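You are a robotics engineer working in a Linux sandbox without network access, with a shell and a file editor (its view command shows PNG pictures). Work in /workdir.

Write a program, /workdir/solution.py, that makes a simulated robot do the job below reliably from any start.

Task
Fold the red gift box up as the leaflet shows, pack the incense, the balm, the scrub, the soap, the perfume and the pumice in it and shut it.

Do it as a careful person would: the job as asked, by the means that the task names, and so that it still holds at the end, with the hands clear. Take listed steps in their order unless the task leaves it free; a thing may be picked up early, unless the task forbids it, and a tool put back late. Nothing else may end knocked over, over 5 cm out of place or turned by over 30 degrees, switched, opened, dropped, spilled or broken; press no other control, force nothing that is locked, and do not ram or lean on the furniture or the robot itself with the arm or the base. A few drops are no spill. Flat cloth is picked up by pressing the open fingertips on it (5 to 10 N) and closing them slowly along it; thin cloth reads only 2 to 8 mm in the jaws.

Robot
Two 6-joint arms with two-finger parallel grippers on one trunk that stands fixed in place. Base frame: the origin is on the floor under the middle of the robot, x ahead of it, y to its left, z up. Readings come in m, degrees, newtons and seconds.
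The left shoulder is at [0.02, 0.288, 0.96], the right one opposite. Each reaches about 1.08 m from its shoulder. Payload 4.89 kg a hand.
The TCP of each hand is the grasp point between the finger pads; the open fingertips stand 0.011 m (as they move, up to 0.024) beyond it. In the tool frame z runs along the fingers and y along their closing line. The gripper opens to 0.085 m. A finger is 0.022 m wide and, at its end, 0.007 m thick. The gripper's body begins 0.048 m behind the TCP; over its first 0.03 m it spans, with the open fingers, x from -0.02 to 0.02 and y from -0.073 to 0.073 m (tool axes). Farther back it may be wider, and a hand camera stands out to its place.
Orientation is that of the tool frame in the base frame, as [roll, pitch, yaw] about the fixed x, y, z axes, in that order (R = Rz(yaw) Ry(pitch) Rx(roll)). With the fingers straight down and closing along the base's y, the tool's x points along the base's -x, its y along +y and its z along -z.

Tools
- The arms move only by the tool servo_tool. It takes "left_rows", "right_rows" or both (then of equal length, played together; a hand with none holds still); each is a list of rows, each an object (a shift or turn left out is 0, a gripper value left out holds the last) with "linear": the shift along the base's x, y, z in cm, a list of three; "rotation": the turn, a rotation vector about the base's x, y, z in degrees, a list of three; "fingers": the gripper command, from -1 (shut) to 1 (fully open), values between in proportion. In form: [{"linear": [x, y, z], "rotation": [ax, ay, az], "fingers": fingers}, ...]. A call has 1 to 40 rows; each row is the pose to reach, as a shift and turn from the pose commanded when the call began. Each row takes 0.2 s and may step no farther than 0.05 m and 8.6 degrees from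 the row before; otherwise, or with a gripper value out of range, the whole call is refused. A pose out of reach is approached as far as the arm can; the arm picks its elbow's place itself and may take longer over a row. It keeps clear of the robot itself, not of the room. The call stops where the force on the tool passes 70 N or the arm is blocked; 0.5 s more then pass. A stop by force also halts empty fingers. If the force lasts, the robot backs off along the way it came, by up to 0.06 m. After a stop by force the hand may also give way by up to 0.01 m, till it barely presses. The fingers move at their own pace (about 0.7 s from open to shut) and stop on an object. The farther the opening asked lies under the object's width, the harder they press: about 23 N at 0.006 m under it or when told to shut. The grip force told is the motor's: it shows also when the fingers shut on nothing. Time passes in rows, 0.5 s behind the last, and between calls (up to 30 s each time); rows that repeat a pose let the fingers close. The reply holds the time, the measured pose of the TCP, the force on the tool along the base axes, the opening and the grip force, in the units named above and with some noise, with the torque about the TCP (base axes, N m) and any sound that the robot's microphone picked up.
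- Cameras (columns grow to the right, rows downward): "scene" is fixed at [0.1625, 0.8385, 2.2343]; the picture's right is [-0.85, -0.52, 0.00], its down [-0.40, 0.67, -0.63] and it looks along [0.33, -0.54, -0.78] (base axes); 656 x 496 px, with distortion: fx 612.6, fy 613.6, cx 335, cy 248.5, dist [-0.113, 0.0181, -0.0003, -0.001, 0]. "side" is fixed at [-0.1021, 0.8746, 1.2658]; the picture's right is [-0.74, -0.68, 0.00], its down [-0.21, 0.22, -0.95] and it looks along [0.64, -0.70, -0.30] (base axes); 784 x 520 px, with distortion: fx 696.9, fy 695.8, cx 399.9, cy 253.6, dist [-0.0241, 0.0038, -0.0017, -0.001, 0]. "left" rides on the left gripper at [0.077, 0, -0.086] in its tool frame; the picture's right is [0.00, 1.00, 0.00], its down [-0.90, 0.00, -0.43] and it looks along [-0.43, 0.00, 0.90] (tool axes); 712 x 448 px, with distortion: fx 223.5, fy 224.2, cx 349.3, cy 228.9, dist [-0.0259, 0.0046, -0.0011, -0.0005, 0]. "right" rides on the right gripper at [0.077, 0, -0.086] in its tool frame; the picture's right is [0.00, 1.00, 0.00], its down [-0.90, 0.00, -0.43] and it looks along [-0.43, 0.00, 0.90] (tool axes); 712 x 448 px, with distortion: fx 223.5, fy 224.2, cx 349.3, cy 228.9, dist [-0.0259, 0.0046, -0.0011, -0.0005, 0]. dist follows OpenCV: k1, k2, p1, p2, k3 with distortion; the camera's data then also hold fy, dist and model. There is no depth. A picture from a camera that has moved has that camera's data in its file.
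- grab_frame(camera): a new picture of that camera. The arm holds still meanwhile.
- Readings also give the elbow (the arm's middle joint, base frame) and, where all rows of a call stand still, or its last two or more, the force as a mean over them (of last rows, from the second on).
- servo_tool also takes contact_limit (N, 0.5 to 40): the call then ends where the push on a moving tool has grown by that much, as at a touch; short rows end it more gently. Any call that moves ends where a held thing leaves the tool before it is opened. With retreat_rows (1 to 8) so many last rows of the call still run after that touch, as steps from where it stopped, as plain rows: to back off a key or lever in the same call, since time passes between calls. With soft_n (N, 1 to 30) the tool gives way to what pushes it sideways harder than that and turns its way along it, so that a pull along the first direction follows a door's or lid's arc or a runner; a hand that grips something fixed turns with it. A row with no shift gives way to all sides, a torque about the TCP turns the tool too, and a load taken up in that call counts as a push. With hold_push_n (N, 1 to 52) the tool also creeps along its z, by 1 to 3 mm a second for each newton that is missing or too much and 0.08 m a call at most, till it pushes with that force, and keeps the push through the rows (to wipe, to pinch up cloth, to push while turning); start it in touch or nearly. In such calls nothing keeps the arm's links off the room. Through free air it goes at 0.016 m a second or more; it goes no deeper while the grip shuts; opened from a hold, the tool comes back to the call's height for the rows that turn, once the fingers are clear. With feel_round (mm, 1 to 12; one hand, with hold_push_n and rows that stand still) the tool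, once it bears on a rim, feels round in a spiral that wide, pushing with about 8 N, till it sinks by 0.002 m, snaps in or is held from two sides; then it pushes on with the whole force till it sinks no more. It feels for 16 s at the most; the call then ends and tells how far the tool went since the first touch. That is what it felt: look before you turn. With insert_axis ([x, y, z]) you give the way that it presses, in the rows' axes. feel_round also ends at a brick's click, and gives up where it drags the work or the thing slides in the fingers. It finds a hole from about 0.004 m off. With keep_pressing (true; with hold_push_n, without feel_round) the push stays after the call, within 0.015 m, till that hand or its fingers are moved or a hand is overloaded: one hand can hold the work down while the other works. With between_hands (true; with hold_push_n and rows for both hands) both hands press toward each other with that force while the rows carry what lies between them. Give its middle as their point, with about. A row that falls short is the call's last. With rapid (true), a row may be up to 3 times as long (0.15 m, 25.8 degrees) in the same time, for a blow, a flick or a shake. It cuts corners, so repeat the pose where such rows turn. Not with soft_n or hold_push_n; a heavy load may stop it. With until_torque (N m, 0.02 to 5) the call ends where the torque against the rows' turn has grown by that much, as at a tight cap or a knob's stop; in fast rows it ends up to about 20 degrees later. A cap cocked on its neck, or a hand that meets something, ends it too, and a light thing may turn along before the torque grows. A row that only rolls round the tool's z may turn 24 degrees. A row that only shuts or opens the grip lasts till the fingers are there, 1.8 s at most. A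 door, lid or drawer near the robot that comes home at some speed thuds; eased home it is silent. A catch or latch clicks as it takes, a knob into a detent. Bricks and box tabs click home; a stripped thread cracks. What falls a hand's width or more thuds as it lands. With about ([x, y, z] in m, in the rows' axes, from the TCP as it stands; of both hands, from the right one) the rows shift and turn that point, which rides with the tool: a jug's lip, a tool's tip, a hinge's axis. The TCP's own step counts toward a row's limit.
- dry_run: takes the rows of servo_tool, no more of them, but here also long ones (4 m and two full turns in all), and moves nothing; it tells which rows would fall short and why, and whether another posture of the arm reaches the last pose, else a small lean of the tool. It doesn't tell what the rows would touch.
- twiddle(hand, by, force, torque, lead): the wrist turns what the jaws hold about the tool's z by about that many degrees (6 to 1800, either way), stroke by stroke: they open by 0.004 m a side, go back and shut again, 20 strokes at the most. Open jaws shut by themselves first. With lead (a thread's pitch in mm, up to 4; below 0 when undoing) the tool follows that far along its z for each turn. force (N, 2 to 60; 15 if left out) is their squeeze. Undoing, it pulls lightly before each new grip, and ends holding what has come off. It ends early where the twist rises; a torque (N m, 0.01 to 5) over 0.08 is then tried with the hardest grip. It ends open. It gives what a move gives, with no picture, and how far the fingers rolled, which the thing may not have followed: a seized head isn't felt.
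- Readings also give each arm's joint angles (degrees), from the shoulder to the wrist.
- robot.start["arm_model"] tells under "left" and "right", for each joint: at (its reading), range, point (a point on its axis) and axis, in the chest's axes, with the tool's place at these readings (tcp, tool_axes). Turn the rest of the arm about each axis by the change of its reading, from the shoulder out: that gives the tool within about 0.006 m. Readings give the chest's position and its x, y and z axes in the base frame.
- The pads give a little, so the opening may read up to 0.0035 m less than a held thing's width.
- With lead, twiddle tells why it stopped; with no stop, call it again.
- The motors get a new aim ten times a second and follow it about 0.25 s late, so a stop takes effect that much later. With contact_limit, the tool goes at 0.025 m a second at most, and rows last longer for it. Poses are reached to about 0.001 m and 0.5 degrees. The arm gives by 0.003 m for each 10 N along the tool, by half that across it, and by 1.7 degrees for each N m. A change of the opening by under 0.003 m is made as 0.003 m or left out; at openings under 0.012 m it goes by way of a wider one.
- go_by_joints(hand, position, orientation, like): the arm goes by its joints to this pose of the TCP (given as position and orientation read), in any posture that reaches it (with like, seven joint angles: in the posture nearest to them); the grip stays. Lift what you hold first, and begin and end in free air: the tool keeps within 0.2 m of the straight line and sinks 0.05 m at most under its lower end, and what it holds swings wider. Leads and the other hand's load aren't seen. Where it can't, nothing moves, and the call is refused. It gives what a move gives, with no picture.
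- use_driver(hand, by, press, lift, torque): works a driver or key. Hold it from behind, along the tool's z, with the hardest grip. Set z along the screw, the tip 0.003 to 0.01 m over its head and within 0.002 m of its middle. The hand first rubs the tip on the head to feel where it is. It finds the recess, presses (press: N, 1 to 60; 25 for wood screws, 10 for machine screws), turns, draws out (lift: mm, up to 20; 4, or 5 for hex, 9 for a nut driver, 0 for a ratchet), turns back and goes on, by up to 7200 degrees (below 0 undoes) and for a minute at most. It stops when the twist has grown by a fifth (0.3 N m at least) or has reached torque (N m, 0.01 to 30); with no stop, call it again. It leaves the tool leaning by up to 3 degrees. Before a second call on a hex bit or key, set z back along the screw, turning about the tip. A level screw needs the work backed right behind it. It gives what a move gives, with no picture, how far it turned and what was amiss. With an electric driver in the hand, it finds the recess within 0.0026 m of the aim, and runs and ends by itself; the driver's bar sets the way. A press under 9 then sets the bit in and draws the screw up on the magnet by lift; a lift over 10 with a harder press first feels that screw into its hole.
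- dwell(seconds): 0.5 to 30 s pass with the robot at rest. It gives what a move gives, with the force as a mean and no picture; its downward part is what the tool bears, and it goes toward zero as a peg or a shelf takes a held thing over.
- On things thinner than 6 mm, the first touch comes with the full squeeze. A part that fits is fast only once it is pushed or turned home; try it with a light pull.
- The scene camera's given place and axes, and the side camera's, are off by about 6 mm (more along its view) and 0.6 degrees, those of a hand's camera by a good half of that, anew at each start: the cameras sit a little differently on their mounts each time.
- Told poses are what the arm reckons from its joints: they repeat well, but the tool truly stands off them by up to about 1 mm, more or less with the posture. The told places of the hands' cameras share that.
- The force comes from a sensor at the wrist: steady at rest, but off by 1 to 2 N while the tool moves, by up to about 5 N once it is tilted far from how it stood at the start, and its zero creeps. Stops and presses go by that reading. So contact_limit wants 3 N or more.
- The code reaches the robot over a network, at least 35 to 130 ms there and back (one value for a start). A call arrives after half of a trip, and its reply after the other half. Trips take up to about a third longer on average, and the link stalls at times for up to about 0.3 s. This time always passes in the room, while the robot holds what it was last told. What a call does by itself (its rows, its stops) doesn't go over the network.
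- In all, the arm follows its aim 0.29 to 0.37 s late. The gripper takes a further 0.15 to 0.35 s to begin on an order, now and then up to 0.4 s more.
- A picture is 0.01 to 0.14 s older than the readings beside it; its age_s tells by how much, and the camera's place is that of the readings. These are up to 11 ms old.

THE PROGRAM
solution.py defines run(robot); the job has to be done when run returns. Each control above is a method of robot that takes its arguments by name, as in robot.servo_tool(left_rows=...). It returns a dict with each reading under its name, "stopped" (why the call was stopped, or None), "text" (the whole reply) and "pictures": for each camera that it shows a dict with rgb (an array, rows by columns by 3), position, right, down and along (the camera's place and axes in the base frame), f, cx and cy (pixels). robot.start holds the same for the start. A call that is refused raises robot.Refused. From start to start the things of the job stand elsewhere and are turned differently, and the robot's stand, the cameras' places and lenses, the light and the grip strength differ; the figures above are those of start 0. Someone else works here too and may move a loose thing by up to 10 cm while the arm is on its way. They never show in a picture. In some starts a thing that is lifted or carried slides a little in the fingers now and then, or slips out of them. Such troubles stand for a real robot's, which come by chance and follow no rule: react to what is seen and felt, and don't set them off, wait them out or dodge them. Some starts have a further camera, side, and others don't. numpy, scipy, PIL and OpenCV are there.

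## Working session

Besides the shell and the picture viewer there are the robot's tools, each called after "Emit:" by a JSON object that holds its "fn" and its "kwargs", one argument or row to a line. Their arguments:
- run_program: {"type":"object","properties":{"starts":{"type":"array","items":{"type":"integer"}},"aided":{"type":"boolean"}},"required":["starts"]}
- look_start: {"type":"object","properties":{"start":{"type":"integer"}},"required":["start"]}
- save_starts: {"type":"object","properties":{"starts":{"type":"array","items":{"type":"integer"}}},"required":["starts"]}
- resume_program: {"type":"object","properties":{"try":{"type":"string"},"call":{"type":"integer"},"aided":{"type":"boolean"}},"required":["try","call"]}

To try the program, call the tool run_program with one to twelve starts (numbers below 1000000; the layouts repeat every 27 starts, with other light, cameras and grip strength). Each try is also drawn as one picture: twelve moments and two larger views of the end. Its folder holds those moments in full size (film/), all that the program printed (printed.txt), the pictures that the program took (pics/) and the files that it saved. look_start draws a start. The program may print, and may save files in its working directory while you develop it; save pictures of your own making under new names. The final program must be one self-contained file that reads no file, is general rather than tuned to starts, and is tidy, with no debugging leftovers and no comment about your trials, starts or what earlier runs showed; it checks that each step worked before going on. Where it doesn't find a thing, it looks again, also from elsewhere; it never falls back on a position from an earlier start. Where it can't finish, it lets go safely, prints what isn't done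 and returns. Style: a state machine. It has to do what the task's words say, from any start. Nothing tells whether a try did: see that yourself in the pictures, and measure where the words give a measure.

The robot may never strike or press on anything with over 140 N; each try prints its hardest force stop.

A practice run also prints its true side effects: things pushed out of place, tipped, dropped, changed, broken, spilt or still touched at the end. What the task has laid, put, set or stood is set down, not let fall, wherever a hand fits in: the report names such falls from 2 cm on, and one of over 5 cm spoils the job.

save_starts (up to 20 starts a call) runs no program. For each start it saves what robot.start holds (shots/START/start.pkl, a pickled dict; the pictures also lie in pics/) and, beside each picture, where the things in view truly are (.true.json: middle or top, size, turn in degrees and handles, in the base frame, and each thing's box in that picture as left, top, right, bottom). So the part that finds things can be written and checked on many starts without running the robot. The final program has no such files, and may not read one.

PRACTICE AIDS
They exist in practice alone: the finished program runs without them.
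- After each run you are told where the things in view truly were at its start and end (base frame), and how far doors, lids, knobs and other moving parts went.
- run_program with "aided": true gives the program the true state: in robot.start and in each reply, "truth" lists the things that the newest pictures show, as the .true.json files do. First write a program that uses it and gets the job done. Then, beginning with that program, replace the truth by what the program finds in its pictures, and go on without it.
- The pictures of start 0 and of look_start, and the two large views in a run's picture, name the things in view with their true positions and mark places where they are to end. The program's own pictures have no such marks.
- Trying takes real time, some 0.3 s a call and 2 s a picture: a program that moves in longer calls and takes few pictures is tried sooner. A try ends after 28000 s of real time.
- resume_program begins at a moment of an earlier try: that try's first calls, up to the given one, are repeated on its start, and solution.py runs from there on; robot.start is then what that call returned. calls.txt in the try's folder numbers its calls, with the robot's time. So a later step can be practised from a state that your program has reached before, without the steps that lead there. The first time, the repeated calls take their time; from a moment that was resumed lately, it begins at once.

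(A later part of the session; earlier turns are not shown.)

```bash
cd /workdir && cat mk.sh last.sh && ls -la . src dev runs && cat src/a_geom.py src/b_arms.py
```

```text
#!/bin/bash
cd /workdir; cat src/[a-z]_*.py > solution.py; python3 -m py_compile solution.py; date
#!/bin/bash
cd /workdir; d=$(ls -d runs/* | tail -1); echo $d; cat $d/printed.txt | cut -c1-${2:-220} | tail -${1:-100}; date
.:
total 68
drwxr-xr-x  9 agent agent  4096 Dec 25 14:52 .
drwxr-xr-x 22 root  root   4096 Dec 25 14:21 ..
drwxr-xr-x  2 agent agent  4096 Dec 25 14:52 __pycache__
drwxr-xr-x  2 agent agent  4096 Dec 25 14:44 dev
-rwxr-xr-x  1 agent agent   126 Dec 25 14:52 last.sh
-rwxr-xr-x  1 agent agent    99 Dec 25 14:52 mk.sh
drwxr-xr-x  2 agent agent  4096 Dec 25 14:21 pics
drwxr-xr-x 11 agent agent  4096 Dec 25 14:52 runs
drwxr-xr-x 29 agent agent  4096 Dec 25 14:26 shots
-rw-r--r--  1 agent agent 17365 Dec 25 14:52 solution.py
drwxr-xr-x  2 agent agent  4096 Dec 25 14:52 src
drwxr-xr-x  3 agent agent  4096 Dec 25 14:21 start0

dev:
total 10140
drwxr-xr-x 2 agent agent    4096 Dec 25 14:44 .
drwxr-xr-x 9 agent agent    4096 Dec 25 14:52 ..
-rw-r--r-- 1 agent agent 2077555 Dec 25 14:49 a.png
-rw-r--r-- 1 agent agent 2019300 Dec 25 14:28 b.png
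-rw-r--r-- 1 agent agent    1763 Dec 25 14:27 base.py
-rw-r--r-- 1 agent agent     716 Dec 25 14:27 e1.py
-rw-r--r-- 1 agent agent    1860 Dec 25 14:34 e2.py
-rw-r--r-- 1 agent agent    1724 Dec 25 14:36 e3.py
-rw-r--r-- 1 agent agent    3628 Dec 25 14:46 e4.py
-rw-r--r-- 1 agent agent    2026 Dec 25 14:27 hands.py
-rw-r--r-- 1 agent agent    1562 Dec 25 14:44 kin.py
-rw-r--r-- 1 agent agent 2566910 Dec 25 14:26 m1.png
-rw-r--r-- 1 agent agent 3666241 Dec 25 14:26 m2.png
-rw-r--r-- 1 agent agent     798 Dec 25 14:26 montage.py
-rw-r--r-- 1 agent agent     770 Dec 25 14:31 tru.py

runs:
total 44
drwxr-xr-x 11 agent agent 4096 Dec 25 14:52 .
drwxr-xr-x  9 agent agent 4096 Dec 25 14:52 ..
drwxr-xr-x  4 agent agent 4096 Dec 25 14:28 003_start0
drwxr-xr-x  4 agent agent 4096 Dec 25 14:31 004_start10
drwxr-xr-x  4 agent agent 4096 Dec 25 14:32 005_start10
drwxr-xr-x  4 agent agent 4096 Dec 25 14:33 006_start10
drwxr-xr-x  4 agent agent 4096 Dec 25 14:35 007_start10
drwxr-xr-x  4 agent agent 4096 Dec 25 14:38 008_start10
drwxr-xr-x  4 agent agent 4096 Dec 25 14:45 009_start3
drwxr-xr-x  4 agent agent 4096 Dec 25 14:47 010_start3
drwxr-xr-x  4 agent agent 4096 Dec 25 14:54 011_start3

src:
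total 40
drwxr-xr-x 2 agent agent 4096 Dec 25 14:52 .
drwxr-xr-x 9 agent agent 4096 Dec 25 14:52 ..
-rw-r--r-- 1 agent agent 1451 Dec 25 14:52 a_geom.py
-rw-r--r-- 1 agent agent 4244 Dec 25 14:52 b_arms.py
-rw-r--r-- 1 agent agent 9718 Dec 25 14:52 c_fold.py
-rw-r--r-- 1 agent agent 1367 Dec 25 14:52 x_dev.py
-rw-r--r-- 1 agent agent  585 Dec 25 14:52 z_run.py
import re
from collections import namedtuple

import cv2
import numpy as np
from scipy.optimize import least_squares
from scipy.spatial.transform import Rotation

UP = np.array([0.0, 0.0, 1.0])
Pose = namedtuple("Pose", "p R w")  # TCP position, tool axes as columns, opening


class Trouble(Exception):
    """A step did not work."""


def unit(v):
    v = np.asarray(v, float)
    return v / np.linalg.norm(v)


def turn(axis, degrees):
    return Rotation.from_rotvec(unit(axis) * np.radians(degrees)).as_matrix()


def cs(degrees):
    return np.cos(np.radians(degrees)), np.sin(np.radians(degrees))


def tool_axes(fingers, camera):
    """Tool orientation from where the fingers point and the side that the camera is on."""
    z = unit(fingers)
    x = unit(camera - z * (camera @ z))
    return np.column_stack([x, np.cross(z, x), z])


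def tip_reach(opening):
    """How far the fingertips stand beyond the TCP; they swing forward as they close."""
    return np.sqrt(0.0575 ** 2 - (opening / 2 - 0.0057) ** 2) - 0.033


def tips_at(point, R, opening):
    """The pose that puts the middle between the two fingertips' ends at a point."""
    return Pose(point - R[:, 2] * tip_reach(opening), R, opening)


def shifted(pose, by):
    return pose._replace(p=pose.p + by)


def steps(a, b, size):
    """Values after a, up to and including b, at most `size` apart."""
    return np.linspace(a, b, int(np.ceil(abs(b - a) / size - 1e-9)) + 1)[1:]


class Arms:
    """Plays paths of absolute poses and keeps track of what each hand was last told."""

    def __init__(self, robot):
        self.robot = robot
        self.last = robot.start
        self.aim = {hand: self.measured(hand) for hand in ("left", "right")}

    def measured(self, hand):
        R = Rotation.from_euler("xyz", self.last[hand + "_orientation"], degrees=True).as_matrix()
        return Pose(np.array(self.last[hand + "_position"]), R, self.last[hand + "_opening"])

    def force(self, hand):
        return np.array(self.last.get(hand + "_mean force") or self.last[hand + "_ft_force"])

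    def sync(self, hand):
        """Go on from where the hand really is."""
        self.aim[hand] = self.measured(hand)._replace(w=self.aim[hand].w)

    def rows_through(self, hand, poses, step=0.04, swing=8.0):
        rows, a = [], self.aim[hand]
        for b in poses:
            spin = Rotation.from_matrix(b.R @ a.R.T).as_rotvec()
            n = max(np.linalg.norm(b.p - a.p) / step, np.degrees(np.linalg.norm(spin)) / swing, 1)
            for t in steps(0, 1, 1 / n):
                rows.append(Pose(a.p + t * (b.p - a.p), Rotation.from_rotvec(t * spin).as_matrix() @ a.R, b.w))
            a = b
        return rows

    def _call(self, chunk, options):
        rows = {}
        for hand, poses in chunk.items():
            origin = self.aim[hand]
            rows[hand + "_rows"] = [{
                "linear": (100 * (pose.p - origin.p)).tolist(),
                "rotation": Rotation.from_matrix(pose.R @ origin.R.T).as_rotvec(degrees=True).tolist(),
                "fingers": float(np.clip(pose.w / 0.0425 - 1, -1, 1))} for pose in poses]
        self.last = self.robot.servo_tool(**rows, **options)
        for hand, poses in chunk.items():
            self.aim[hand] = poses[-1]
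        return self.last["stopped"]

    def play(self, paths, carrying=False, **options):
        """Play rows for one or both hands. Returns why it stopped early, or None."""
        length = max(len(rows) for rows in paths.values())
        paths = {hand: rows + rows[-1:] * (length - len(rows)) for hand, rows in paths.items()}
        while length:
            count = min(length, 40)
            for hand, rows in paths.items():
                turned = [Rotation.from_matrix(pose.R @ self.aim[hand].R.T).magnitude() for pose in rows[:count]]
                count = next((i for i, angle in enumerate(turned) if angle > 2.9), count)
            stop = self._call({hand: rows[:count] for hand, rows in paths.items()}, options)
            if stop:
                for hand in paths:
                    self.sync(hand)
                if carrying or "left the tool" not in stop:
                    return stop
                count = min(int(re.search(r"row (\d+)", stop).group(1)), count)
                paths = {hand: self.rows_through(hand, rows[count - 1:]) for hand, rows in paths.items()}
                return self.play(paths, **options)
            for hand in paths:
                if np.linalg.norm(self.measured(hand).p - self.aim[hand].p) > 0.02:
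                    self.sync(hand)
                    return "the %s hand fell short: %s" % (hand, self.last["text"][-400:])
            paths = {hand: rows[count:] for hand, rows in paths.items()}
            length -= count
        return None

    def move(self, hand, *poses, step=0.04, swing=8.0, rest=0, **options):
        """Move one hand through poses; `rest` rows at the end stand still and give a mean force."""
        rows = self.rows_through(hand, poses, step, swing)
        stop = self.play({hand: rows + rows[-1:] * rest}, **options)
        if stop:
            raise Trouble(stop)

    def arrive(self, hand, *poses, **options):
        """Move through free air and come to rest."""
        self.move(hand, *poses, rest=3, **options)
        self.sync(hand)

    def grip(self, hand, opening):
        self.move(hand, self.aim[hand]._replace(w=opening))

    def touch(self, hand, by, limit=4.0):
        """Feel along a shift until something is touched; tells whether it was."""
        rows = self.rows_through(hand, [shifted(self.aim[hand], by)], step=0.003)
        return self.play({hand: rows}, contact_limit=limit) is not None
```

```bash
cd /workdir && cat src/c_fold.py src/x_dev.py src/z_run.py dev/base.py dev/e4.py
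```

```text
CARD = 0.003
FLOOR_U, FLOOR_V, EAR_V = 0.1015, 0.0815, 0.0783
WALL, WALL_TOP, INNER_WALL, SIDE = 0.049, 0.007, 0.046, 0.0485
LID_V, FLAP_V, WING_U, WING, FLAP = 0.1305, 0.2835, 0.097, 0.0405, 0.0405
HALF_FINGER, PAD = 0.011, 0.007


class Box:
    """The floor panel's frame on the table: U points to the robot, V to the lid."""

    def __init__(self, origin, V):
        self.origin, self.V = origin, V
        self.U = np.cross(V, UP) * np.sign(-V[1])
        self.axes = np.column_stack([self.U, V, UP])

    def at(self, u, v, z=0.0):
        return self.origin + self.axes @ [u, v, z]


class Flap:
    """A panel that lies flat and is swung up by the sides of two upright fingers."""

    OPENING = 0.05

    def __init__(self, hinge, out, length, along, camera):
        self.hinge, self.out, self.length, self.along, self.camera = hinge, out, length, along, camera

    def contact(self, angle, press, depth):
        """Where a fingertip's leading corner goes: (outward, up) from the hinge."""
        c, s = cs(angle)
        if angle <= 90:
            return np.array([self.length * c + CARD / 2 * s - press, self.length * s - CARD / 2 * c - depth])
        radius, off = self.length - depth, CARD / 2 - press
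        return np.array([radius * c + off * s, radius * s - off * c])

    def pose(self, first, second):
        half = self.along * (self.OPENING + PAD) / 2
        a = self.hinge + half + self.out * first[0] + UP * first[1]
        b = self.hinge - half + self.out * second[0] + UP * second[1]
        across = unit(np.cross(b - a, UP))
        across *= np.sign(across @ self.out)
        down = np.cross(across, unit(b - a))
        R = tool_axes(down * -np.sign(down[2]), across * np.sign(self.camera @ self.out))
        return tips_at((a + b) / 2 + across * HALF_FINGER, R, self.OPENING)

    def both(self, angle, press, depth):
        point = self.contact(angle, press, depth)
        return self.pose(point, point)


class Job:
    def __init__(self, robot):
        self.robot, self.arms = robot, Arms(robot)
        self.box = true_box(self)
        self.front, self.back = ("left", "right") if self.box.V[1] < 0 else ("right", "left")

    def park(self, hand):
        side = 1 if hand == "left" else -1
        now = self.arms.aim[hand]
        high = now._replace(p=np.append(now.p[:2], max(now.p[2], self.box.origin[2] + 0.15)))
        self.arms.arrive(hand, high, Pose(np.array([0.62, 0.36 * side, 0.98]), tool_axes(-UP, np.array([-1.0, 0, 0])), now.w))

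    def over(self, hand, pose, height=0.14):
        """Up, across and down to a pose."""
        now = self.arms.aim[hand]
        z = self.box.origin[2] + height
        lifted = [q._replace(p=np.append(q.p[:2], max(q.p[2], z))) for q in (now, pose)]
        self.arms.arrive(hand, *lifted, pose)

    def hold(self, hand, u, v, force, lean=26.0):
        box, arms = self.box, self.arms
        c, s = cs(lean)
        away = box.V * (1 if hand == self.back else -1)
        R = tool_axes(-UP * c - away * s, box.U)
        self.over(hand, tips_at(box.at(u, v, CARD + 0.008) + (UP * s - away * c) * PAD, R, 0.0))
        free = arms.force(hand)
        if not arms.touch(hand, -0.016 * UP):
            raise Trouble("found nothing to hold down")
        for _ in range(2):
            missing = force - (arms.force(hand) - free)[2]
            arms.move(hand, shifted(arms.aim[hand], -UP * missing / 3500), step=0.003, rest=3)
            st(self, "hold", hand)

    def let_go(self, hand):
        self.arms.arrive(hand, shifted(self.arms.aim[hand], 0.03 * UP), step=0.01)

    def lift_flat(self, hand, flap, press):
        """Get a finger below the edge of a flap that lies on the table."""
        arms = self.arms
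        above = flap.pose(flap.contact(0, -0.007, -0.006), flap.contact(0, -0.013, -0.006))
        self.over(hand, above)
        if not arms.touch(hand, -0.012 * UP):
            raise Trouble("did not feel the table")
        print('table', arms.aim[hand].p[2] - above.p[2] + 0.006)
        flap.hinge = flap.hinge + UP * (arms.aim[hand].p[2] - above.p[2] + 0.006)
        lift = np.degrees(0.0062 / flap.length)
        edge = lambda angle, by: flap.contact(angle, by, 0)
        path = [flap.pose(edge(0, by), edge(0, by - 0.006)) for by in steps(-0.007, press, 0.0025)]
        path += [flap.pose(edge(angle, press), edge(0, press - 0.006)) for angle in steps(0, lift, lift / 3)]
        path += [flap.pose(edge(lift, press), edge(0, by)) for by in steps(press - 0.006, press, 0.002)]
        path += [flap.pose(edge(lift, by), edge(0, press)) for by in steps(press, press - 0.006, 0.002)]
        for angle in steps(lift, 4 * lift, lift / 2):
            lag = 0.006 * (4 - angle / lift) / 3
            path.append(flap.pose(flap.contact(angle, press - lag, 0.006 - lag), flap.contact(angle, press, 0.006)))
        arms.move(hand, *path, rest=2)
        st(self, "lifted", hand)
        return 4 * lift

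    def swing(self, hand, flap, start, goal, press):
        size = np.degrees(0.005 / flap.length)
        path = [flap.both(angle, np.interp(angle, [30, 60], [press, 0.002]), np.interp(angle, [60, 100], [0.006, 0.010]))
                for angle in steps(start, goal, size)]
        self.arms.move(hand, *path, rest=2)
        st(self, "swung", hand)
        rest = 0.57 * (goal - 9) - 8
        path = [flap.both(angle, 0, 0.008) for angle in steps(goal, rest, 2 * size)]
        self.arms.arrive(hand, *path, shifted(path[-1], 0.004 * flap.out + 0.03 * UP))
        st(self, "left", hand)

    def fold_sides(self):
        box, hand = self.box, self.front
        self.hold(self.back, 0.0, 0.04, 25)
        self.box = box = true_box(self)
        flap = Flap(box.at(-FLOOR_U, -0.02, CARD / 2), -box.U, SIDE, -box.V, box.U)
        self.swing(hand, flap, self.lift_flat(hand, flap, 0.004), 144, 0.004)
        flap = Flap(box.at(FLOOR_U, -0.02, CARD / 2), box.U, SIDE, -box.V, box.U)
        self.over(hand, flap.both(0, -0.007, 0.006))
        self.arms.move(hand, flap.both(0, 0.004, 0.006), step=0.003)
        self.swing(hand, flap, 0, 144, 0.004)
        self.let_go(self.back)

    def fold_ear(self, hand, su, sv):
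        box, arms = self.box, self.arms
        c, s = cs(4)
        axis, inward = UP * c + su * box.U * s, UP * s - su * box.U * c
        hinge = box.at(su * FLOOR_U, sv * EAR_V, CARD / 2)

        def pose(angle, opening):
            c, s = cs(angle)
            ear = sv * box.V * c + inward * s
            return tips_at(hinge + 0.040 * ear + 0.026 * axis, tool_axes(-axis, -su * ear), opening)
        self.over(hand, shifted(pose(0, 0.035), -0.005 * inward))
        arms.move(hand, pose(0, 0.035)._replace(p=pose(0, 0).p))
        arms.grip(hand, 0.0)
        st(self, "ear held %.4f" % arms.measured(hand).w, hand)
        arms.move(hand, *[pose(angle, 0) for angle in steps(0, 152, 7.6)], rest=2)
        st(self, "ear folded", hand)
        arms.move(hand, *[pose(angle, 0) for angle in steps(152, 84, 7.6)])
        arms.grip(hand, 0.02)
        arms.arrive(hand, shifted(arms.aim[hand], 0.04 * UP))
        st(self, "ear left", hand)

    def fold_ears(self):
        for hand, holder, sv in ((self.front, self.back, -1), (self.back, self.front, 1)):
            self.park(hand)
            self.hold(holder, 0.0, -sv * 0.115, 15)
            self.box = true_box(self)
            for su in (-1, 1):
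                self.fold_ear(hand, su, sv)
            look(self, "ears")
            self.let_go(holder)

    def raise_front(self):
        self.park(self.front)
        self.hold(self.back, 0.0, 0.03, 25)
        self.box = box = true_box(self)
        flap = Flap(box.at(0, -FLOOR_V, CARD / 2), -box.V, WALL + WALL_TOP + INNER_WALL, box.U, -box.V)
        self.swing(self.front, flap, self.lift_flat(self.front, flap, 0.003), 90, 0.002)

    def roll_front(self):
        box, arms, hand = self.box, self.arms, self.front
        R = tool_axes(-UP, box.U)

        def pose(v, z, opening):
            """The inner finger's pad at v, its end at z."""
            return tips_at(box.at(0, v - opening / 2, z), R, opening)

        def wall(angle):
            c, s = cs(angle)
            length = WALL + WALL_TOP + INNER_WALL
            return -FLOOR_V - length * c - CARD / 2 - 0.013, CARD / 2 + length * s - 0.012

        def inner(angle):
            c, s = cs(angle)
            hinge = np.array([-FLOOR_V, CARD / 2 + WALL]) + WALL_TOP * np.array(cs(angle / 2))[::-1]
            along, normal = np.array([s, c]), np.array([-c, s])
            point = hinge + 0.036 * along + (CARD / 2 - 0.002) * normal
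            corner = max(np.array([(0, 0), (PAD, 0), (0.013, 0.005)]), key=lambda q: -q @ normal)
            tip = point - corner
            return tip[0], tip[1]
        self.over(hand, pose(*wall(35), 0.055), height=0.16)
        arms.move(hand, *[pose(*wall(angle), 0.055) for angle in steps(35, 90, 4)], rest=2)
        st(self, "wall", hand)
        for a in range(0, 135, 15):
            arms.move(hand, *[pose(*inner(angle), 0.055) for angle in steps(a, a + 15, 5)], rest=2)
            st(self, "roll %d" % (a + 15), hand)
        look(self, "rolled", "side", hand)
        for a in (145, 155, 165, 175):
            v, z = inner(a)
            arms.move(hand, pose(v, z, v + FLOOR_V + CARD / 2 + 0.001), rest=4)
            st(self, "shut %d %.4f" % (a, arms.measured(hand).w), hand)
        arms.move(hand, pose(-FLOOR_V + WALL_TOP / 2, z, 0.0), rest=4)
        st(self, "pinch %.4f" % arms.measured(hand).w, hand)
        arms.grip(hand, 0.03)
        st(self, "open", hand)
        arms.arrive(hand, shifted(arms.aim[hand], 0.08 * UP))
        st(self, "up", hand)
        look(self, "front", "side", hand)


np.set_printoptions(precision=4,suppress=True,linewidth=200)
SHORT={'right side':'rs','left side':'ls','right front ear':'rfe','left front ear':'lfe','right back ear':'rbe','left back ear':'lbe','front wall':'fw','wall top':'wt','inner wall':'iw','back wall':'bw','lid':'lid','lid flap':'flap','right lid wing':'rw','left lid wing':'lw'}
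def truth(r):
    t=r.get('truth') or []
    if isinstance(t,dict): t=t.get('things',t)
    return {x['name'].replace('red gift box ','').replace('red gift ',''):x for x in t}
def st(J,tag,h=None):
    A=J.arms; T=truth(A.last); b=T.get('box',{})
    f='' if h is None else np.round(A.force(h)@J.box.axes,1)
    e='' if h is None else np.round(1000*(A.measured(h).p-A.aim[h].p)@J.box.axes,1)
    snd=[l for l in A.last['text'].split('\n') if 'sound' in l or 'heard' in l or 'click' in l]
    print(f"[{tag}] t={A.last['time']}",f,e,b.get('centre'),b.get('yaw'),b.get('tilt'),' '.join(f"{s}={T[n]['now']:.0f}" for n,s in SHORT.items() if n in T and abs(T[n]['now'])>0.7),*snd)
def look(J,tag,*cams):
    for c in cams or ('scene',):
        r=J.robot.grab_frame(camera=c)
    J.arms.last=dict(J.arms.last,truth=r.get('truth')); st(J,tag)
def true_box(J):
    b=truth(J.arms.last)['box']; yaw=b['yaw']
    if getattr(J,'yaw',None) is not None: yaw=J.yaw
    V=turn(UP,yaw)[:,1]
    return Box(np.array(b['centre'][:2]+[0.74]),V)


def run(robot):
    J=Job(robot)
    A=J.arms; b=J.box
    J.over('right',tips_at(b.at(0,0.05,0.012),tool_axes(-UP,b.U),0.085))
    A.touch('right',-0.02*UP)
    A.play({'right':[A.aim['right']]*6},hold_push_n=8); A.sync('right')
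    p=A.aim['right']; Rz=turn(UP,-7)
    A.play({'right':A.rows_through('right',[Pose(b.origin+[-0.03,0.025,0]+Rz@(p.p-b.origin),Rz@p.R,p.w)],0.004)},hold_push_n=8); A.sync('right')
    J.let_go('right'); look(J,'dragged'); J.box=true_box(J)
    J.fold_sides(); look(J,'sides')
    J.fold_ears()
    J.raise_front(); look(J,'raised')
    J.roll_front()
import numpy as np, cv2, json, pickle
from scipy.spatial.transform import Rotation as Rot, Slerp
np.set_printoptions(precision=4,suppress=True,linewidth=200)
def unit(v):
    v=np.asarray(v,float); return v/np.linalg.norm(v)
def rot(axis,deg): return Rot.from_rotvec(unit(axis)*np.radians(deg)).as_matrix()
def frame(z,y=None,x=None):
    z=unit(z)
    if y is not None:
        y=np.asarray(y,float); y=unit(y-z*(y@z)); x=np.cross(y,z)
    else:
        x=np.asarray(x,float); x=unit(x-z*(x@z)); y=np.cross(z,x)
    return np.column_stack([x,y,z])
def project(cam,P):
    P=np.atleast_2d(np.asarray(P,float))-np.asarray(cam['position'])
    x=P@np.asarray(cam['right']); y=P@np.asarray(cam['down']); z=P@np.asarray(cam['along'])
    x=x/z;y=y/z
    k1,k2,p1,p2,k3=cam.get('dist',[0]*5); r2=x*x+y*y; d=1+k1*r2+k2*r2*r2+k3*r2**3
    u=x*d+2*p1*x*y+p2*(r2+2*x*x); v=y*d+p1*(r2+2*y*y)+2*p2*x*y
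    return np.column_stack([cam['f']*u+cam['cx'],cam.get('fy',cam['f'])*v+cam['cy']])
def rays(cam,uv):
    K=np.array([[cam['f'],0,cam['cx']],[0,cam.get('fy',cam['f']),cam['cy']],[0,0,1.]])
    n=cv2.undistortPointsIter(np.asarray(uv,float).reshape(-1,1,2),K,np.asarray(cam.get('dist',[0]*5),float),None,None,(3,30,1e-9)).reshape(-1,2)
    return n[:,:1]*np.asarray(cam['right'])+n[:,1:]*np.asarray(cam['down'])+np.asarray(cam['along'])
def onplane(cam,uv,z):
    d=rays(cam,uv); p=np.asarray(cam['position']); return p+d*((z-p[2])/d[:,2:3])
def triang(cams,uvs):
    A=np.zeros((3,3));b=np.zeros(3)
    for c,uv in zip(cams,uvs):
        d=unit(rays(c,[uv])[0]); M=np.eye(3)-np.outer(d,d); A+=M; b+=M@np.asarray(c['position'])
    return np.linalg.solve(A,b)
def loadcam(png):
    c=json.load(open(png[:-4]+'.json')); c['rgb']=cv2.imread(png)[:,:,::-1].copy(); return c
class Job:
    def __init__(s,robot):
        s.H=Hands(robot); s.r=robot; s.locate()
    def locate(s):
        T=truth(s.H.last); b=T['box']; s.c=np.array(b['centre'][:2]+[0.74])
        yaw=b['yaw']
        s.B=rot([0,0,1],yaw); s.U,s.V,s.Z=s.B.T
    def W(s,u,v,z): return s.c+s.B@np.array([u,v,z])
    def st(s,tag,h=None):
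        T=truth(s.H.last); b=T.get('box',{})
        f=s.H.last.get(f'{h}_mean force') or s.H.last.get(f'{h}_ft_force')
        print(f"[{tag}] t={s.H.last['time']}",'' if h is None else np.round(np.array(f)@s.B,1),b.get('centre'),b.get('yaw'),b.get('tilt'),' '.join(''.join(w[0] for w in n.split())+'='+str(t['now']) for n,t in sorted(T.items()) if 'now' in t and abs(t['now'])>0.7),s.H.last.get('sound',''))
def corner(R,w=0.0):
    """from the TCP to the lowest point of the fingertips"""
    sx=-np.sign(R[2,0]) if abs(R[2,0])>0.01 else 0; sy=-np.sign(R[2,1]) if abs(R[2,1])>0.01 else 0
    return R[:,2]*tipz(w)+R[:,0]*sx*0.011+R[:,1]*sy*(0.007+w/2)
def run(robot):
    J=Job(robot); H=J.H; W=J.W; U,V,Z=J.U,J.V,J.Z
    # drag with the open right hand
    R=frame(-Z,x=U); p=W(0,0.05,0.01)-R[:,2]*tipz(0.085)
    H.go('right',p+Z*0.05,R,0.085); H.go('right',p)
    H.go('right',p-Z*0.015,step=0.003,contact_limit=5)
    print('card top',H.meas('right')[0]+R[:,2]*tipz(0.085))
    H.play({'right':[(H.p['right'],R,None)]*6},hold_push_n=8); H.sync('right')
    J.st('pressed','right')
    Rz=rot(Z,-5); p0=H.p['right']; p1=J.c+np.array([-0.025,0.02,0])+Rz@(p0-J.c)
    H.play({'right':H.line('right',p1,Rz@R,step=0.004)},hold_push_n=8); H.sync('right')
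    J.st('dragged','right')
    H.go('right',H.p['right']+Z*0.04)
    J.locate(); U,V,Z=J.U,J.V,J.Z
    Rr=frame(-Z*np.cos(0.45)-V*np.sin(0.45),x=U)
    H.go('right',W(0.0,0.04,0.015)-corner(Rr),Rr,0.0)
    H.go('right',W(0.0,0.04,-0.005)-corner(Rr),step=0.003,contact_limit=5)
    H.play({'right':[(H.p['right'],H.R['right'],None)]*10},hold_push_n=25,keep_pressing=True)
    J.locate(); J.st('held','right')
    w=0.05; sp=w+0.007
    def two(a,b):
        # a, b: (u, z) of the leading tip edges of the two fingers
        A=W(a[0],-0.045,a[1]); Bp=W(b[0],-0.045+sp,b[1])
        y=unit(Bp-A); x=unit(np.cross(y,Z)); x*=np.sign(x@U)
        R=frame(np.cross(x,y)*-np.sign(np.cross(x,y)[2]),x=x)
        return (A+Bp)/2-R[:,0]*0.011-R[:,2]*tipz(w),R,w
    def edge(th,press,m=0.0):
        t=np.radians(th); L=0.0495
        if th<=90: return (-0.1015-L*np.cos(t)-0.0015*np.sin(t)+press,0.0015+L*np.sin(t)-0.0015*np.cos(t)-m)
        return (-0.1015-(L-m)*np.cos(t)-(0.0015-press)*np.sin(t),0.0015+(L-m)*np.sin(t)-(0.0015-press)*np.cos(t))
    def to(l,tag): H.play({'left':l+[l[-1]]*2}); J.st(tag,'left'); print('   ',(H.meas('left')[0]-l[-1][0])@J.B)
    p,R,_=two(edge(0,-0.006),edge(0,-0.010))
    H.go('left',p+Z*0.08,R,w); H.go('left',p+Z*0.005)
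    report(H,'a',('left',))
    to([two(edge(0,-0.006),edge(0,-0.010))],'down')
    to([two(edge(0,x),edge(0,x-0.006)) for x in (-0.003,0,0.002,0.004)],'preload')
    to([two(edge(t,0.004),edge(0,-0.002)) for t in (2,4,6,7)],'lift A')
    to([two(edge(7,0.004),edge(0,x)) for x in (0,0.002,0.004)],'B in')
    to([two(edge(7,x),edge(0,0.004)) for x in (0.002,0,-0.002)],'A out')
    for a in range(7,140,12):
        l=[]
        for k in (3,6,9,12):
            th=a+k; b=edge(th,np.interp(th,[30,60],[0.004,0.002]),np.interp(th,[60,100],[0.006,0.010]))
            l.append(two((b[0]-np.interp(th,[7,30],[0.006,0]),b[1]+np.interp(th,[7,30],[0.006,0])),b))
        to(l,a+12)
    to([two(edge(t,0,0.01),edge(t,0,0.01)) for t in range(139,60,-8)],'off')
    report(H,'rel',('left','side'))
```

View /workdir/start0/pics/000_side.png

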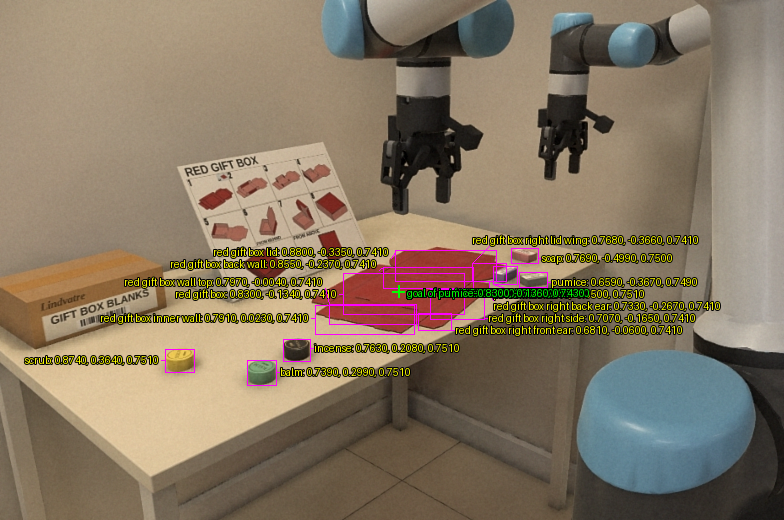

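View /workdir/start0/pics/000_left.png

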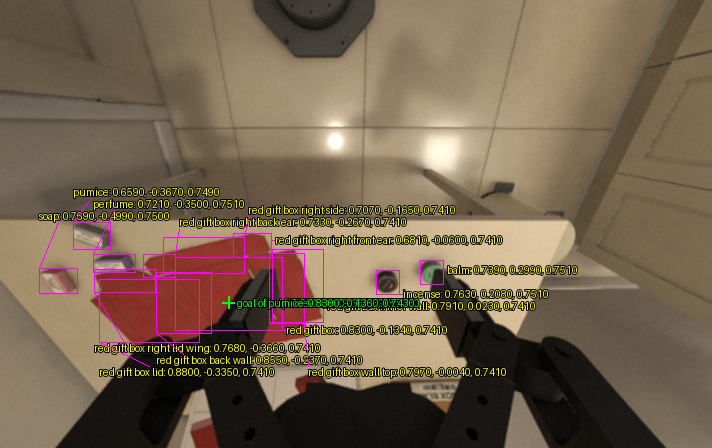

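```bash
cd /workdir && cat runs/011_start3/printed.txt | cut -c1-200 | head -60; python3 -c "
import json
t=json.load(open('shots/3/pics/000_side.true.json'))
t=t if isinstance(t,list) else t.get('things',t)
for x in t: print(json.dumps(x)[:420])
"
```

```text
[dragged] t=12.4   [0.731, 0.063, 0.741] -178.0 0 
[hold] t=19.4 [ 1.5 -0.1 11.8] [-0.1  0.1  5.5] [0.732, 0.063, 0.741] -178.0 0 
[hold] t=21.0 [ 3.9  0.4 19.6] [-0.1  0.1  9. ] [0.732, 0.063, 0.741] -178.0 0 
table -0.00016419481539431922
[lifted] t=31.8 [-1.  -0.5 -0.9] [ 0.2 -0.1 -0.1] [0.727, 0.062, 0.741] -176.0 0 
[swung] t=36.9 [-0.4 -0.8 -0.3] [-0.4  0.3 -0.5] [0.727, 0.062, 0.741] -176.0 0 
[left] t=39.7 [-0.1 -0.7 -0.6] [0. 0. 0.] [0.727, 0.062, 0.741] -176.0 0 
[swung] t=51.2 [ 0.4 -0.1 -0.1] [-0.1 -0.3  0.7] [0.76, 0.058, 0.741] 180.0 0 rs=25 ls=1
[left] t=54.1 [-0.1 -0.5 -0.4] [0. 0. 0.] [0.76, 0.058, 0.741] 180.0 0 rs=25 ls=1
[sides] t=55.9   [0.759, 0.058, 0.741] 180.0 0 rs=25 ls=1
[hold] t=65.5 [ 0.4 -0.9  7.6] [-0.1 -0.1  3. ] [0.76, 0.058, 0.741] 180.0 0 rs=25 ls=1
[hold] t=66.9 [ 1.2 -0.9 10.5] [-0.1 -0.1  4.8] [0.76, 0.058, 0.741] 180.0 0 rs=25 ls=1
[ear held 0.0000] t=73.7 [-0.1 -0.6 -1.1] [0.2 0.1 0.7] [0.76, 0.058, 0.741] 180.0 0 ls=1
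[ear folded] t=78.7 [-0.3 -0.6 -0.7] [ 0.3 -0.7  0.1] [0.76, 0.058, 0.741] 180.0 0 ls=1
[ear left] t=83.8 [-0.2 -0.2 -0.8] [0. 0. 0.] [0.76, 0.058, 0.741] 180.0 0 
[ear held 0.0000] t=90.9 [-0.5 -0.4 -0.7] [0.3 0.1 0.4] [0.76, 0.058, 0.741] 180.0 0 rs=25
[ear folded] t=95.9 [-0.2 -1.1 -0.8] [ 0.2  0.3 -0.5] [0.76, 0.058, 0.741] 180.0 0 rs=25
[ear left] t=101.2 [ 0.2 -0.4 -1. ] [0. 0. 0.] [0.76, 0.058, 0.741] 180.0 0 rs=25
[ears] t=101.2   [0.76, 0.058, 0.741] 180.0 0 rs=25
[hold] t=113.3 [ 2.6 -0.3  6.5] [-0.3 -0.1  2.8] [0.76, 0.058, 0.741] 180.0 0 rs=25 ls=1
[hold] t=114.7 [ 3.4 -0.1  9.5] [-0.3 -0.2  4.4] [0.76, 0.058, 0.741] 180.0 0 rs=25 ls=1
[ear held 0.0000] t=121.5 [-0.2 -0.2 -0.1] [ 0.  -0.4  0.4] [0.76, 0.058, 0.741] 180.0 0 
[ear folded] t=126.5 [ 0.4 -0.4  0.4] [ 0.1  0.  -0.1] [0.76, 0.058, 0.741] 180.0 0 ls=1
[ear left] t=131.9 [ 0.3 -0.2  0. ] [0. 0. 0.] [0.76, 0.058, 0.741] 180.0 0 ls=1
[ear held 0.0000] t=139.0 [ 0.2 -0.2 -0. ] [-0.8  0.4 -0.2] [0.76, 0.058, 0.741] 180.0 0 rs=25
[ear folded] t=144.1 [-0.2  0.3  0.1] [-0.7 -0.5 -0.3] [0.76, 0.058, 0.741] 180.0 0 rs=25
[ear left] t=149.4 [ 0.4 -0.1  0.1] [0. 0. 0.] [0.76, 0.058, 0.741] 180.0 0 rs=25
[ears] t=149.4   [0.76, 0.058, 0.741] 180.0 0 rs=25
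[hold] t=161.2 [ 1.5  0.2 11.4] [0.  0.  5.5] [0.76, 0.058, 0.741] 180.0 0 rs=25 ls=1
[hold] t=162.8 [ 3.1  0.6 17.8] [-0.   0.1  9.1] [0.76, 0.058, 0.741] 180.0 0 rs=25 ls=1
table 3.580518460565875e-05
[lifted] t=173.6 [ 0.2 -3.3 -1.3] [ 0.5 -1.3 -0.8] [0.76, 0.055, 0.741] -180.0 0 rs=25 ls=1 fw=8 wt=4 iw=4
[swung] t=180.2 [-0.6 -2.2 -0.1] [ 0.7 -1.  -0.5] [0.76, 0.053, 0.741] 180.0 0 rs=25 ls=1 fw=81 wt=8 iw=7
[left] t=183.7 [ 0.3 -0.6 -1. ] [0. 0. 0.] [0.76, 0.053, 0.741] 180.0 0 rs=25 ls=1 fw=39 wt=1 iw=1
[raised] t=183.7   [0.76, 0.053, 0.741] 180.0 0 rs=25 ls=1 fw=39 wt=1 iw=1
[wall] t=192.2 [ 0.  -0.3 -0.8] [ 0.4 -0.6 -1. ] [0.76, 0.053, 0.741] 180.0 0 rs=25 ls=1 fw=39 wt=1 iw=1
[roll 15] t=193.8 [-0.  -0.5 -1.1] [ 0.1 -0.3 -0.1] [0.76, 0.053, 0.741] 180.0 0 rs=25 ls=1 fw=39 wt=1 iw=1
[roll 30] t=195.5 [-0.3 -0.7 -1. ] [-0.6 -0.2 -0.3] [0.76, 0.053, 0.741] 180.0 0 rs=25 ls=1 fw=39 wt=1 iw=1
[roll 45] t=197.1 [-0.6 -0.4 -0.5] [-0.7 -0.1 -0.7] [0.76, 0.053, 0.741] 180.0 0 rs=25 ls=1 fw=39 wt=1 iw=1
[roll 60] t=198.8 [ 0.1 -0.7 -1.1] [-0.7 -0.1 -0.1] [0.76, 0.053, 0.741] 180.0 0 rs=25 ls=1 fw=39 wt=1 iw=1
[roll 75] t=200.4 [-0.4 -0.1 -0.3] [-0.   0.2 -0.7] [0.76, 0.053, 0.741] 180.0 0 rs=25 ls=1 fw=39 wt=1 iw=1
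[roll 90] t=202.0 [-0.3 -0.9 -0.3] [ 0.  -0.6  0. ] [0.76, 0.053, 0.741] 180.0 0 rs=25 ls=1 fw=39 wt=1 iw=1
[roll 105] t=203.7 [-0.2 -0.5 -0.2] [-0.   0.3 -0.3] [0.76, 0.053, 0.741] 180.0 0 rs=25 ls=1 fw=39 wt=1 iw=1
[roll 120] t=205.3 [-0.3 -0.1 -0.3] [ 0.2 -0.5 -0.7] [0.76, 0.053, 0.741] 180.0 0 rs=25 ls=1 fw=39 wt=1 iw=1
[roll 135] t=206.9 [-0.5 -0.3 -0.3] [-0.4 -0.3  0.1] [0.76, 0.053, 0.741] 180.0 0 rs=25 ls=1 fw=35 wt=1 iw=1
[rolled] t=206.9   [0.76, 0.053, 0.741] 180.0 0 rs=25 ls=1 fw=35 wt=1 iw=1
[shut 145 0.0292] t=208.7 [-0.1 -0.5 -1.1] [ 0.  -0.1  0.3] [0.76, 0.053, 0.741] 180.0 0 rs=25 ls=1 fw=35 wt=1 iw=1
[shut 155 0.0240] t=210.3 [-0.4 -0.6 -0.7] [ 0.  -0.2 -0.6] [0.76, 0.053, 0.741] 180.0 0 rs=25 ls=1 fw=35 wt=1 iw=1
[shut 165 0.0180] t=212.0 [-0.2  0.1 -0.3] [-0.5  0.3 -0.2] [0.76, 0.053, 0.741] 180.0 0 rs=25 ls=1 fw=35 wt=1 iw=1
[shut 175 0.0120] t=213.6 [-0.1 -0.4 -0.9] [-0.   0.4 -0.1] [0.76, 0.053, 0.741] 180.0 0 rs=25 ls=1 fw=35 wt=1 iw=1
[pinch 0.0000] t=215.6 [-0.1 -0.1 -1. ] [ 0.1  0.5 -0.7] [0.76, 0.053, 0.741] 180.0 0 rs=25 ls=1 fw=35 wt=1 iw=1
[open] t=216.9 [-0.   0.8 -0.9] [ 0.3 -0.4 -0.2] [0.76, 0.053, 0.741] 180.0 0 rs=25 ls=1 fw=29 wt=1 iw=1
[up] t=218.5 [ 0.1  0.2 -0.5] [0. 0. 0.] [0.76, 0.053, 0.741] 180.0 0 rs=25 ls=1 fw=29 wt=1 iw=1
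[front] t=218.5   [0.76, 0.053, 0.741] 180.0 0 rs=25 ls=1 fw=29 wt=1 iw=1
{"name": "red gift box", "centre": [0.755, 0.047, 0.741], "size": [0.203, 0.163, 0.003], "yaw": -175.0, "tilt": 0, "foot_top_z": [0.74, 0.743], "box": [386, 290, 474, 318]}
{"name": "incense", "centre": [1.02, 0.349, 0.751], "size": [0.045, 0.045, 0.022], "yaw": 4.0, "tilt": 0, "foot_top_z": [0.74, 0.762], "box": [273, 334, 296, 352]}
{"name": "red gift box inside", "top": [0.755, 0.045, 0.743], "size": [0.176, 0.126], "yaw": -175.0}
{"name": "balm", "centre": [0.828, 0.366, 0.751], "size": [0.045, 0.045, 0.022], "yaw": 72.0, "tilt": 0, "foot_top_z": [0.74, 0.762], "box": [362, 344, 384, 362]}
{"name": "scrub", "centre": [0.908, 0.261, 0.751], "size": [0.045, 0.045, 0.022], "yaw": 23.0, "tilt": 0, "foot_top_z": [0.74, 0.762], "box": [337, 321, 358, 339]}
{"name": "soap", "centre": [0.93, -0.348, 0.75], "size": [0.052, 0.036, 0.02], "yaw": -129.0, "tilt": 0, "foot_top_z": [0.74, 0.76], "box": [381, 243, 402, 255]}
{"name": "perfume", "centre": [0.732, -0.415, 0.751], "size": [0.058, 0.028, 0.022], "yaw": -44.0, "tilt": 0, "foot_top_z": [0.74, 0.762], "box": [451, 240, 470, 253]}
{"name": "pumice", "centre": [0.83, -0.407, 0.749], "size": [0.05, 0.034, 0.019], "yaw": -4.0, "tilt": 0, "foot_top_z": [0.74, 0.759], "box": [419, 241, 437, 251]}
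{"name": "red gift box right lid wing", "centre": [0.658, -0.173, 0.741], "handles": [[0.645, -0.185, 0.741]], "moves": "turns", "axis": [-0.09, 1.0, 0.0], "pivot": [0.677, -0.168, 0.741], "now": 0.0, "shut_open": [90.0, 0.0], "box": [471, 268, 487, 286]}
{"name": "red gift box lid flap", "centre": [0.782, -0.256, 0.741], "handles": [[0.783, -0.268, 0.741]], "moves": "turns", "axis": [-1.0, -0.09, 0.0], "pivot": [0.78, -0.235, 0.741], "now": 0.0, "shut_open": [90.0, 0.0], "box": [404, 261, 469, 267]}
{"name": "red gift box right back ear", "centre": [0.639, -0.069, 0.741], "handles": [[0.645, -0.09, 0.741]], "moves": "turns", "axis": [-1.0, -0.09, 0.0], "pivot": [0.636, -0.042, 0.741], "now": 0.0, "shut_open": [90.0, 0.0], "box": [474, 285, 492, 293]}
{"name": "red gift box lid", "centre": [0.773, -0.159, 0.741], "moves": "turns", "axis": [-1.0, -0.09, 0.0], "pivot": [0.767, -0.083, 0.741], "now": 0.0, "shut_open": [90.0, 0.0], "box": [397, 265, 472, 286]}
{"name": "red gift box right front ear", "centre": [0.62, 0.143, 0.741], "handles": [[0.622, 0.166, 0.741]], "moves": "turns", "axis": [1.0, 0.09, 0.0], "pivot": [0.622, 0.114, 0.741], "now": -0.0, "shut_open": [90.0, 0.0], "box": [475, 316, 494, 328]}
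{"name": "red gift box inner wall", "centre": [0.741, 0.208, 0.741], "handles": [[0.739, 0.224, 0.741]], "moves": "turns", "axis": [1.0, 0.09, 0.0], "pivot": [0.743, 0.184, 0.741], "now": -0.0, "shut_open": [90.0, 0.0], "box": [383, 324, 473, 336]}
{"name": "red gift box back wall", "centre": [0.764, -0.059, 0.741], "moves": "turns", "axis": [-1.0, -0.09, 0.0], "pivot": [0.762, -0.034, 0.741], "now": -0.0, "shut_open": [90.0, 0.0], "box": [393, 283, 473, 292]}
{"name": "red gift box wall top", "centre": [0.743, 0.181, 0.741], "moves": "turns", "axis": [1.0, 0.09, 0.0], "pivot": [0.744, 0.177, 0.741], "now": -0.0, "shut_open": [90.0, 0.0], "box": [384, 322, 473, 326]}
```

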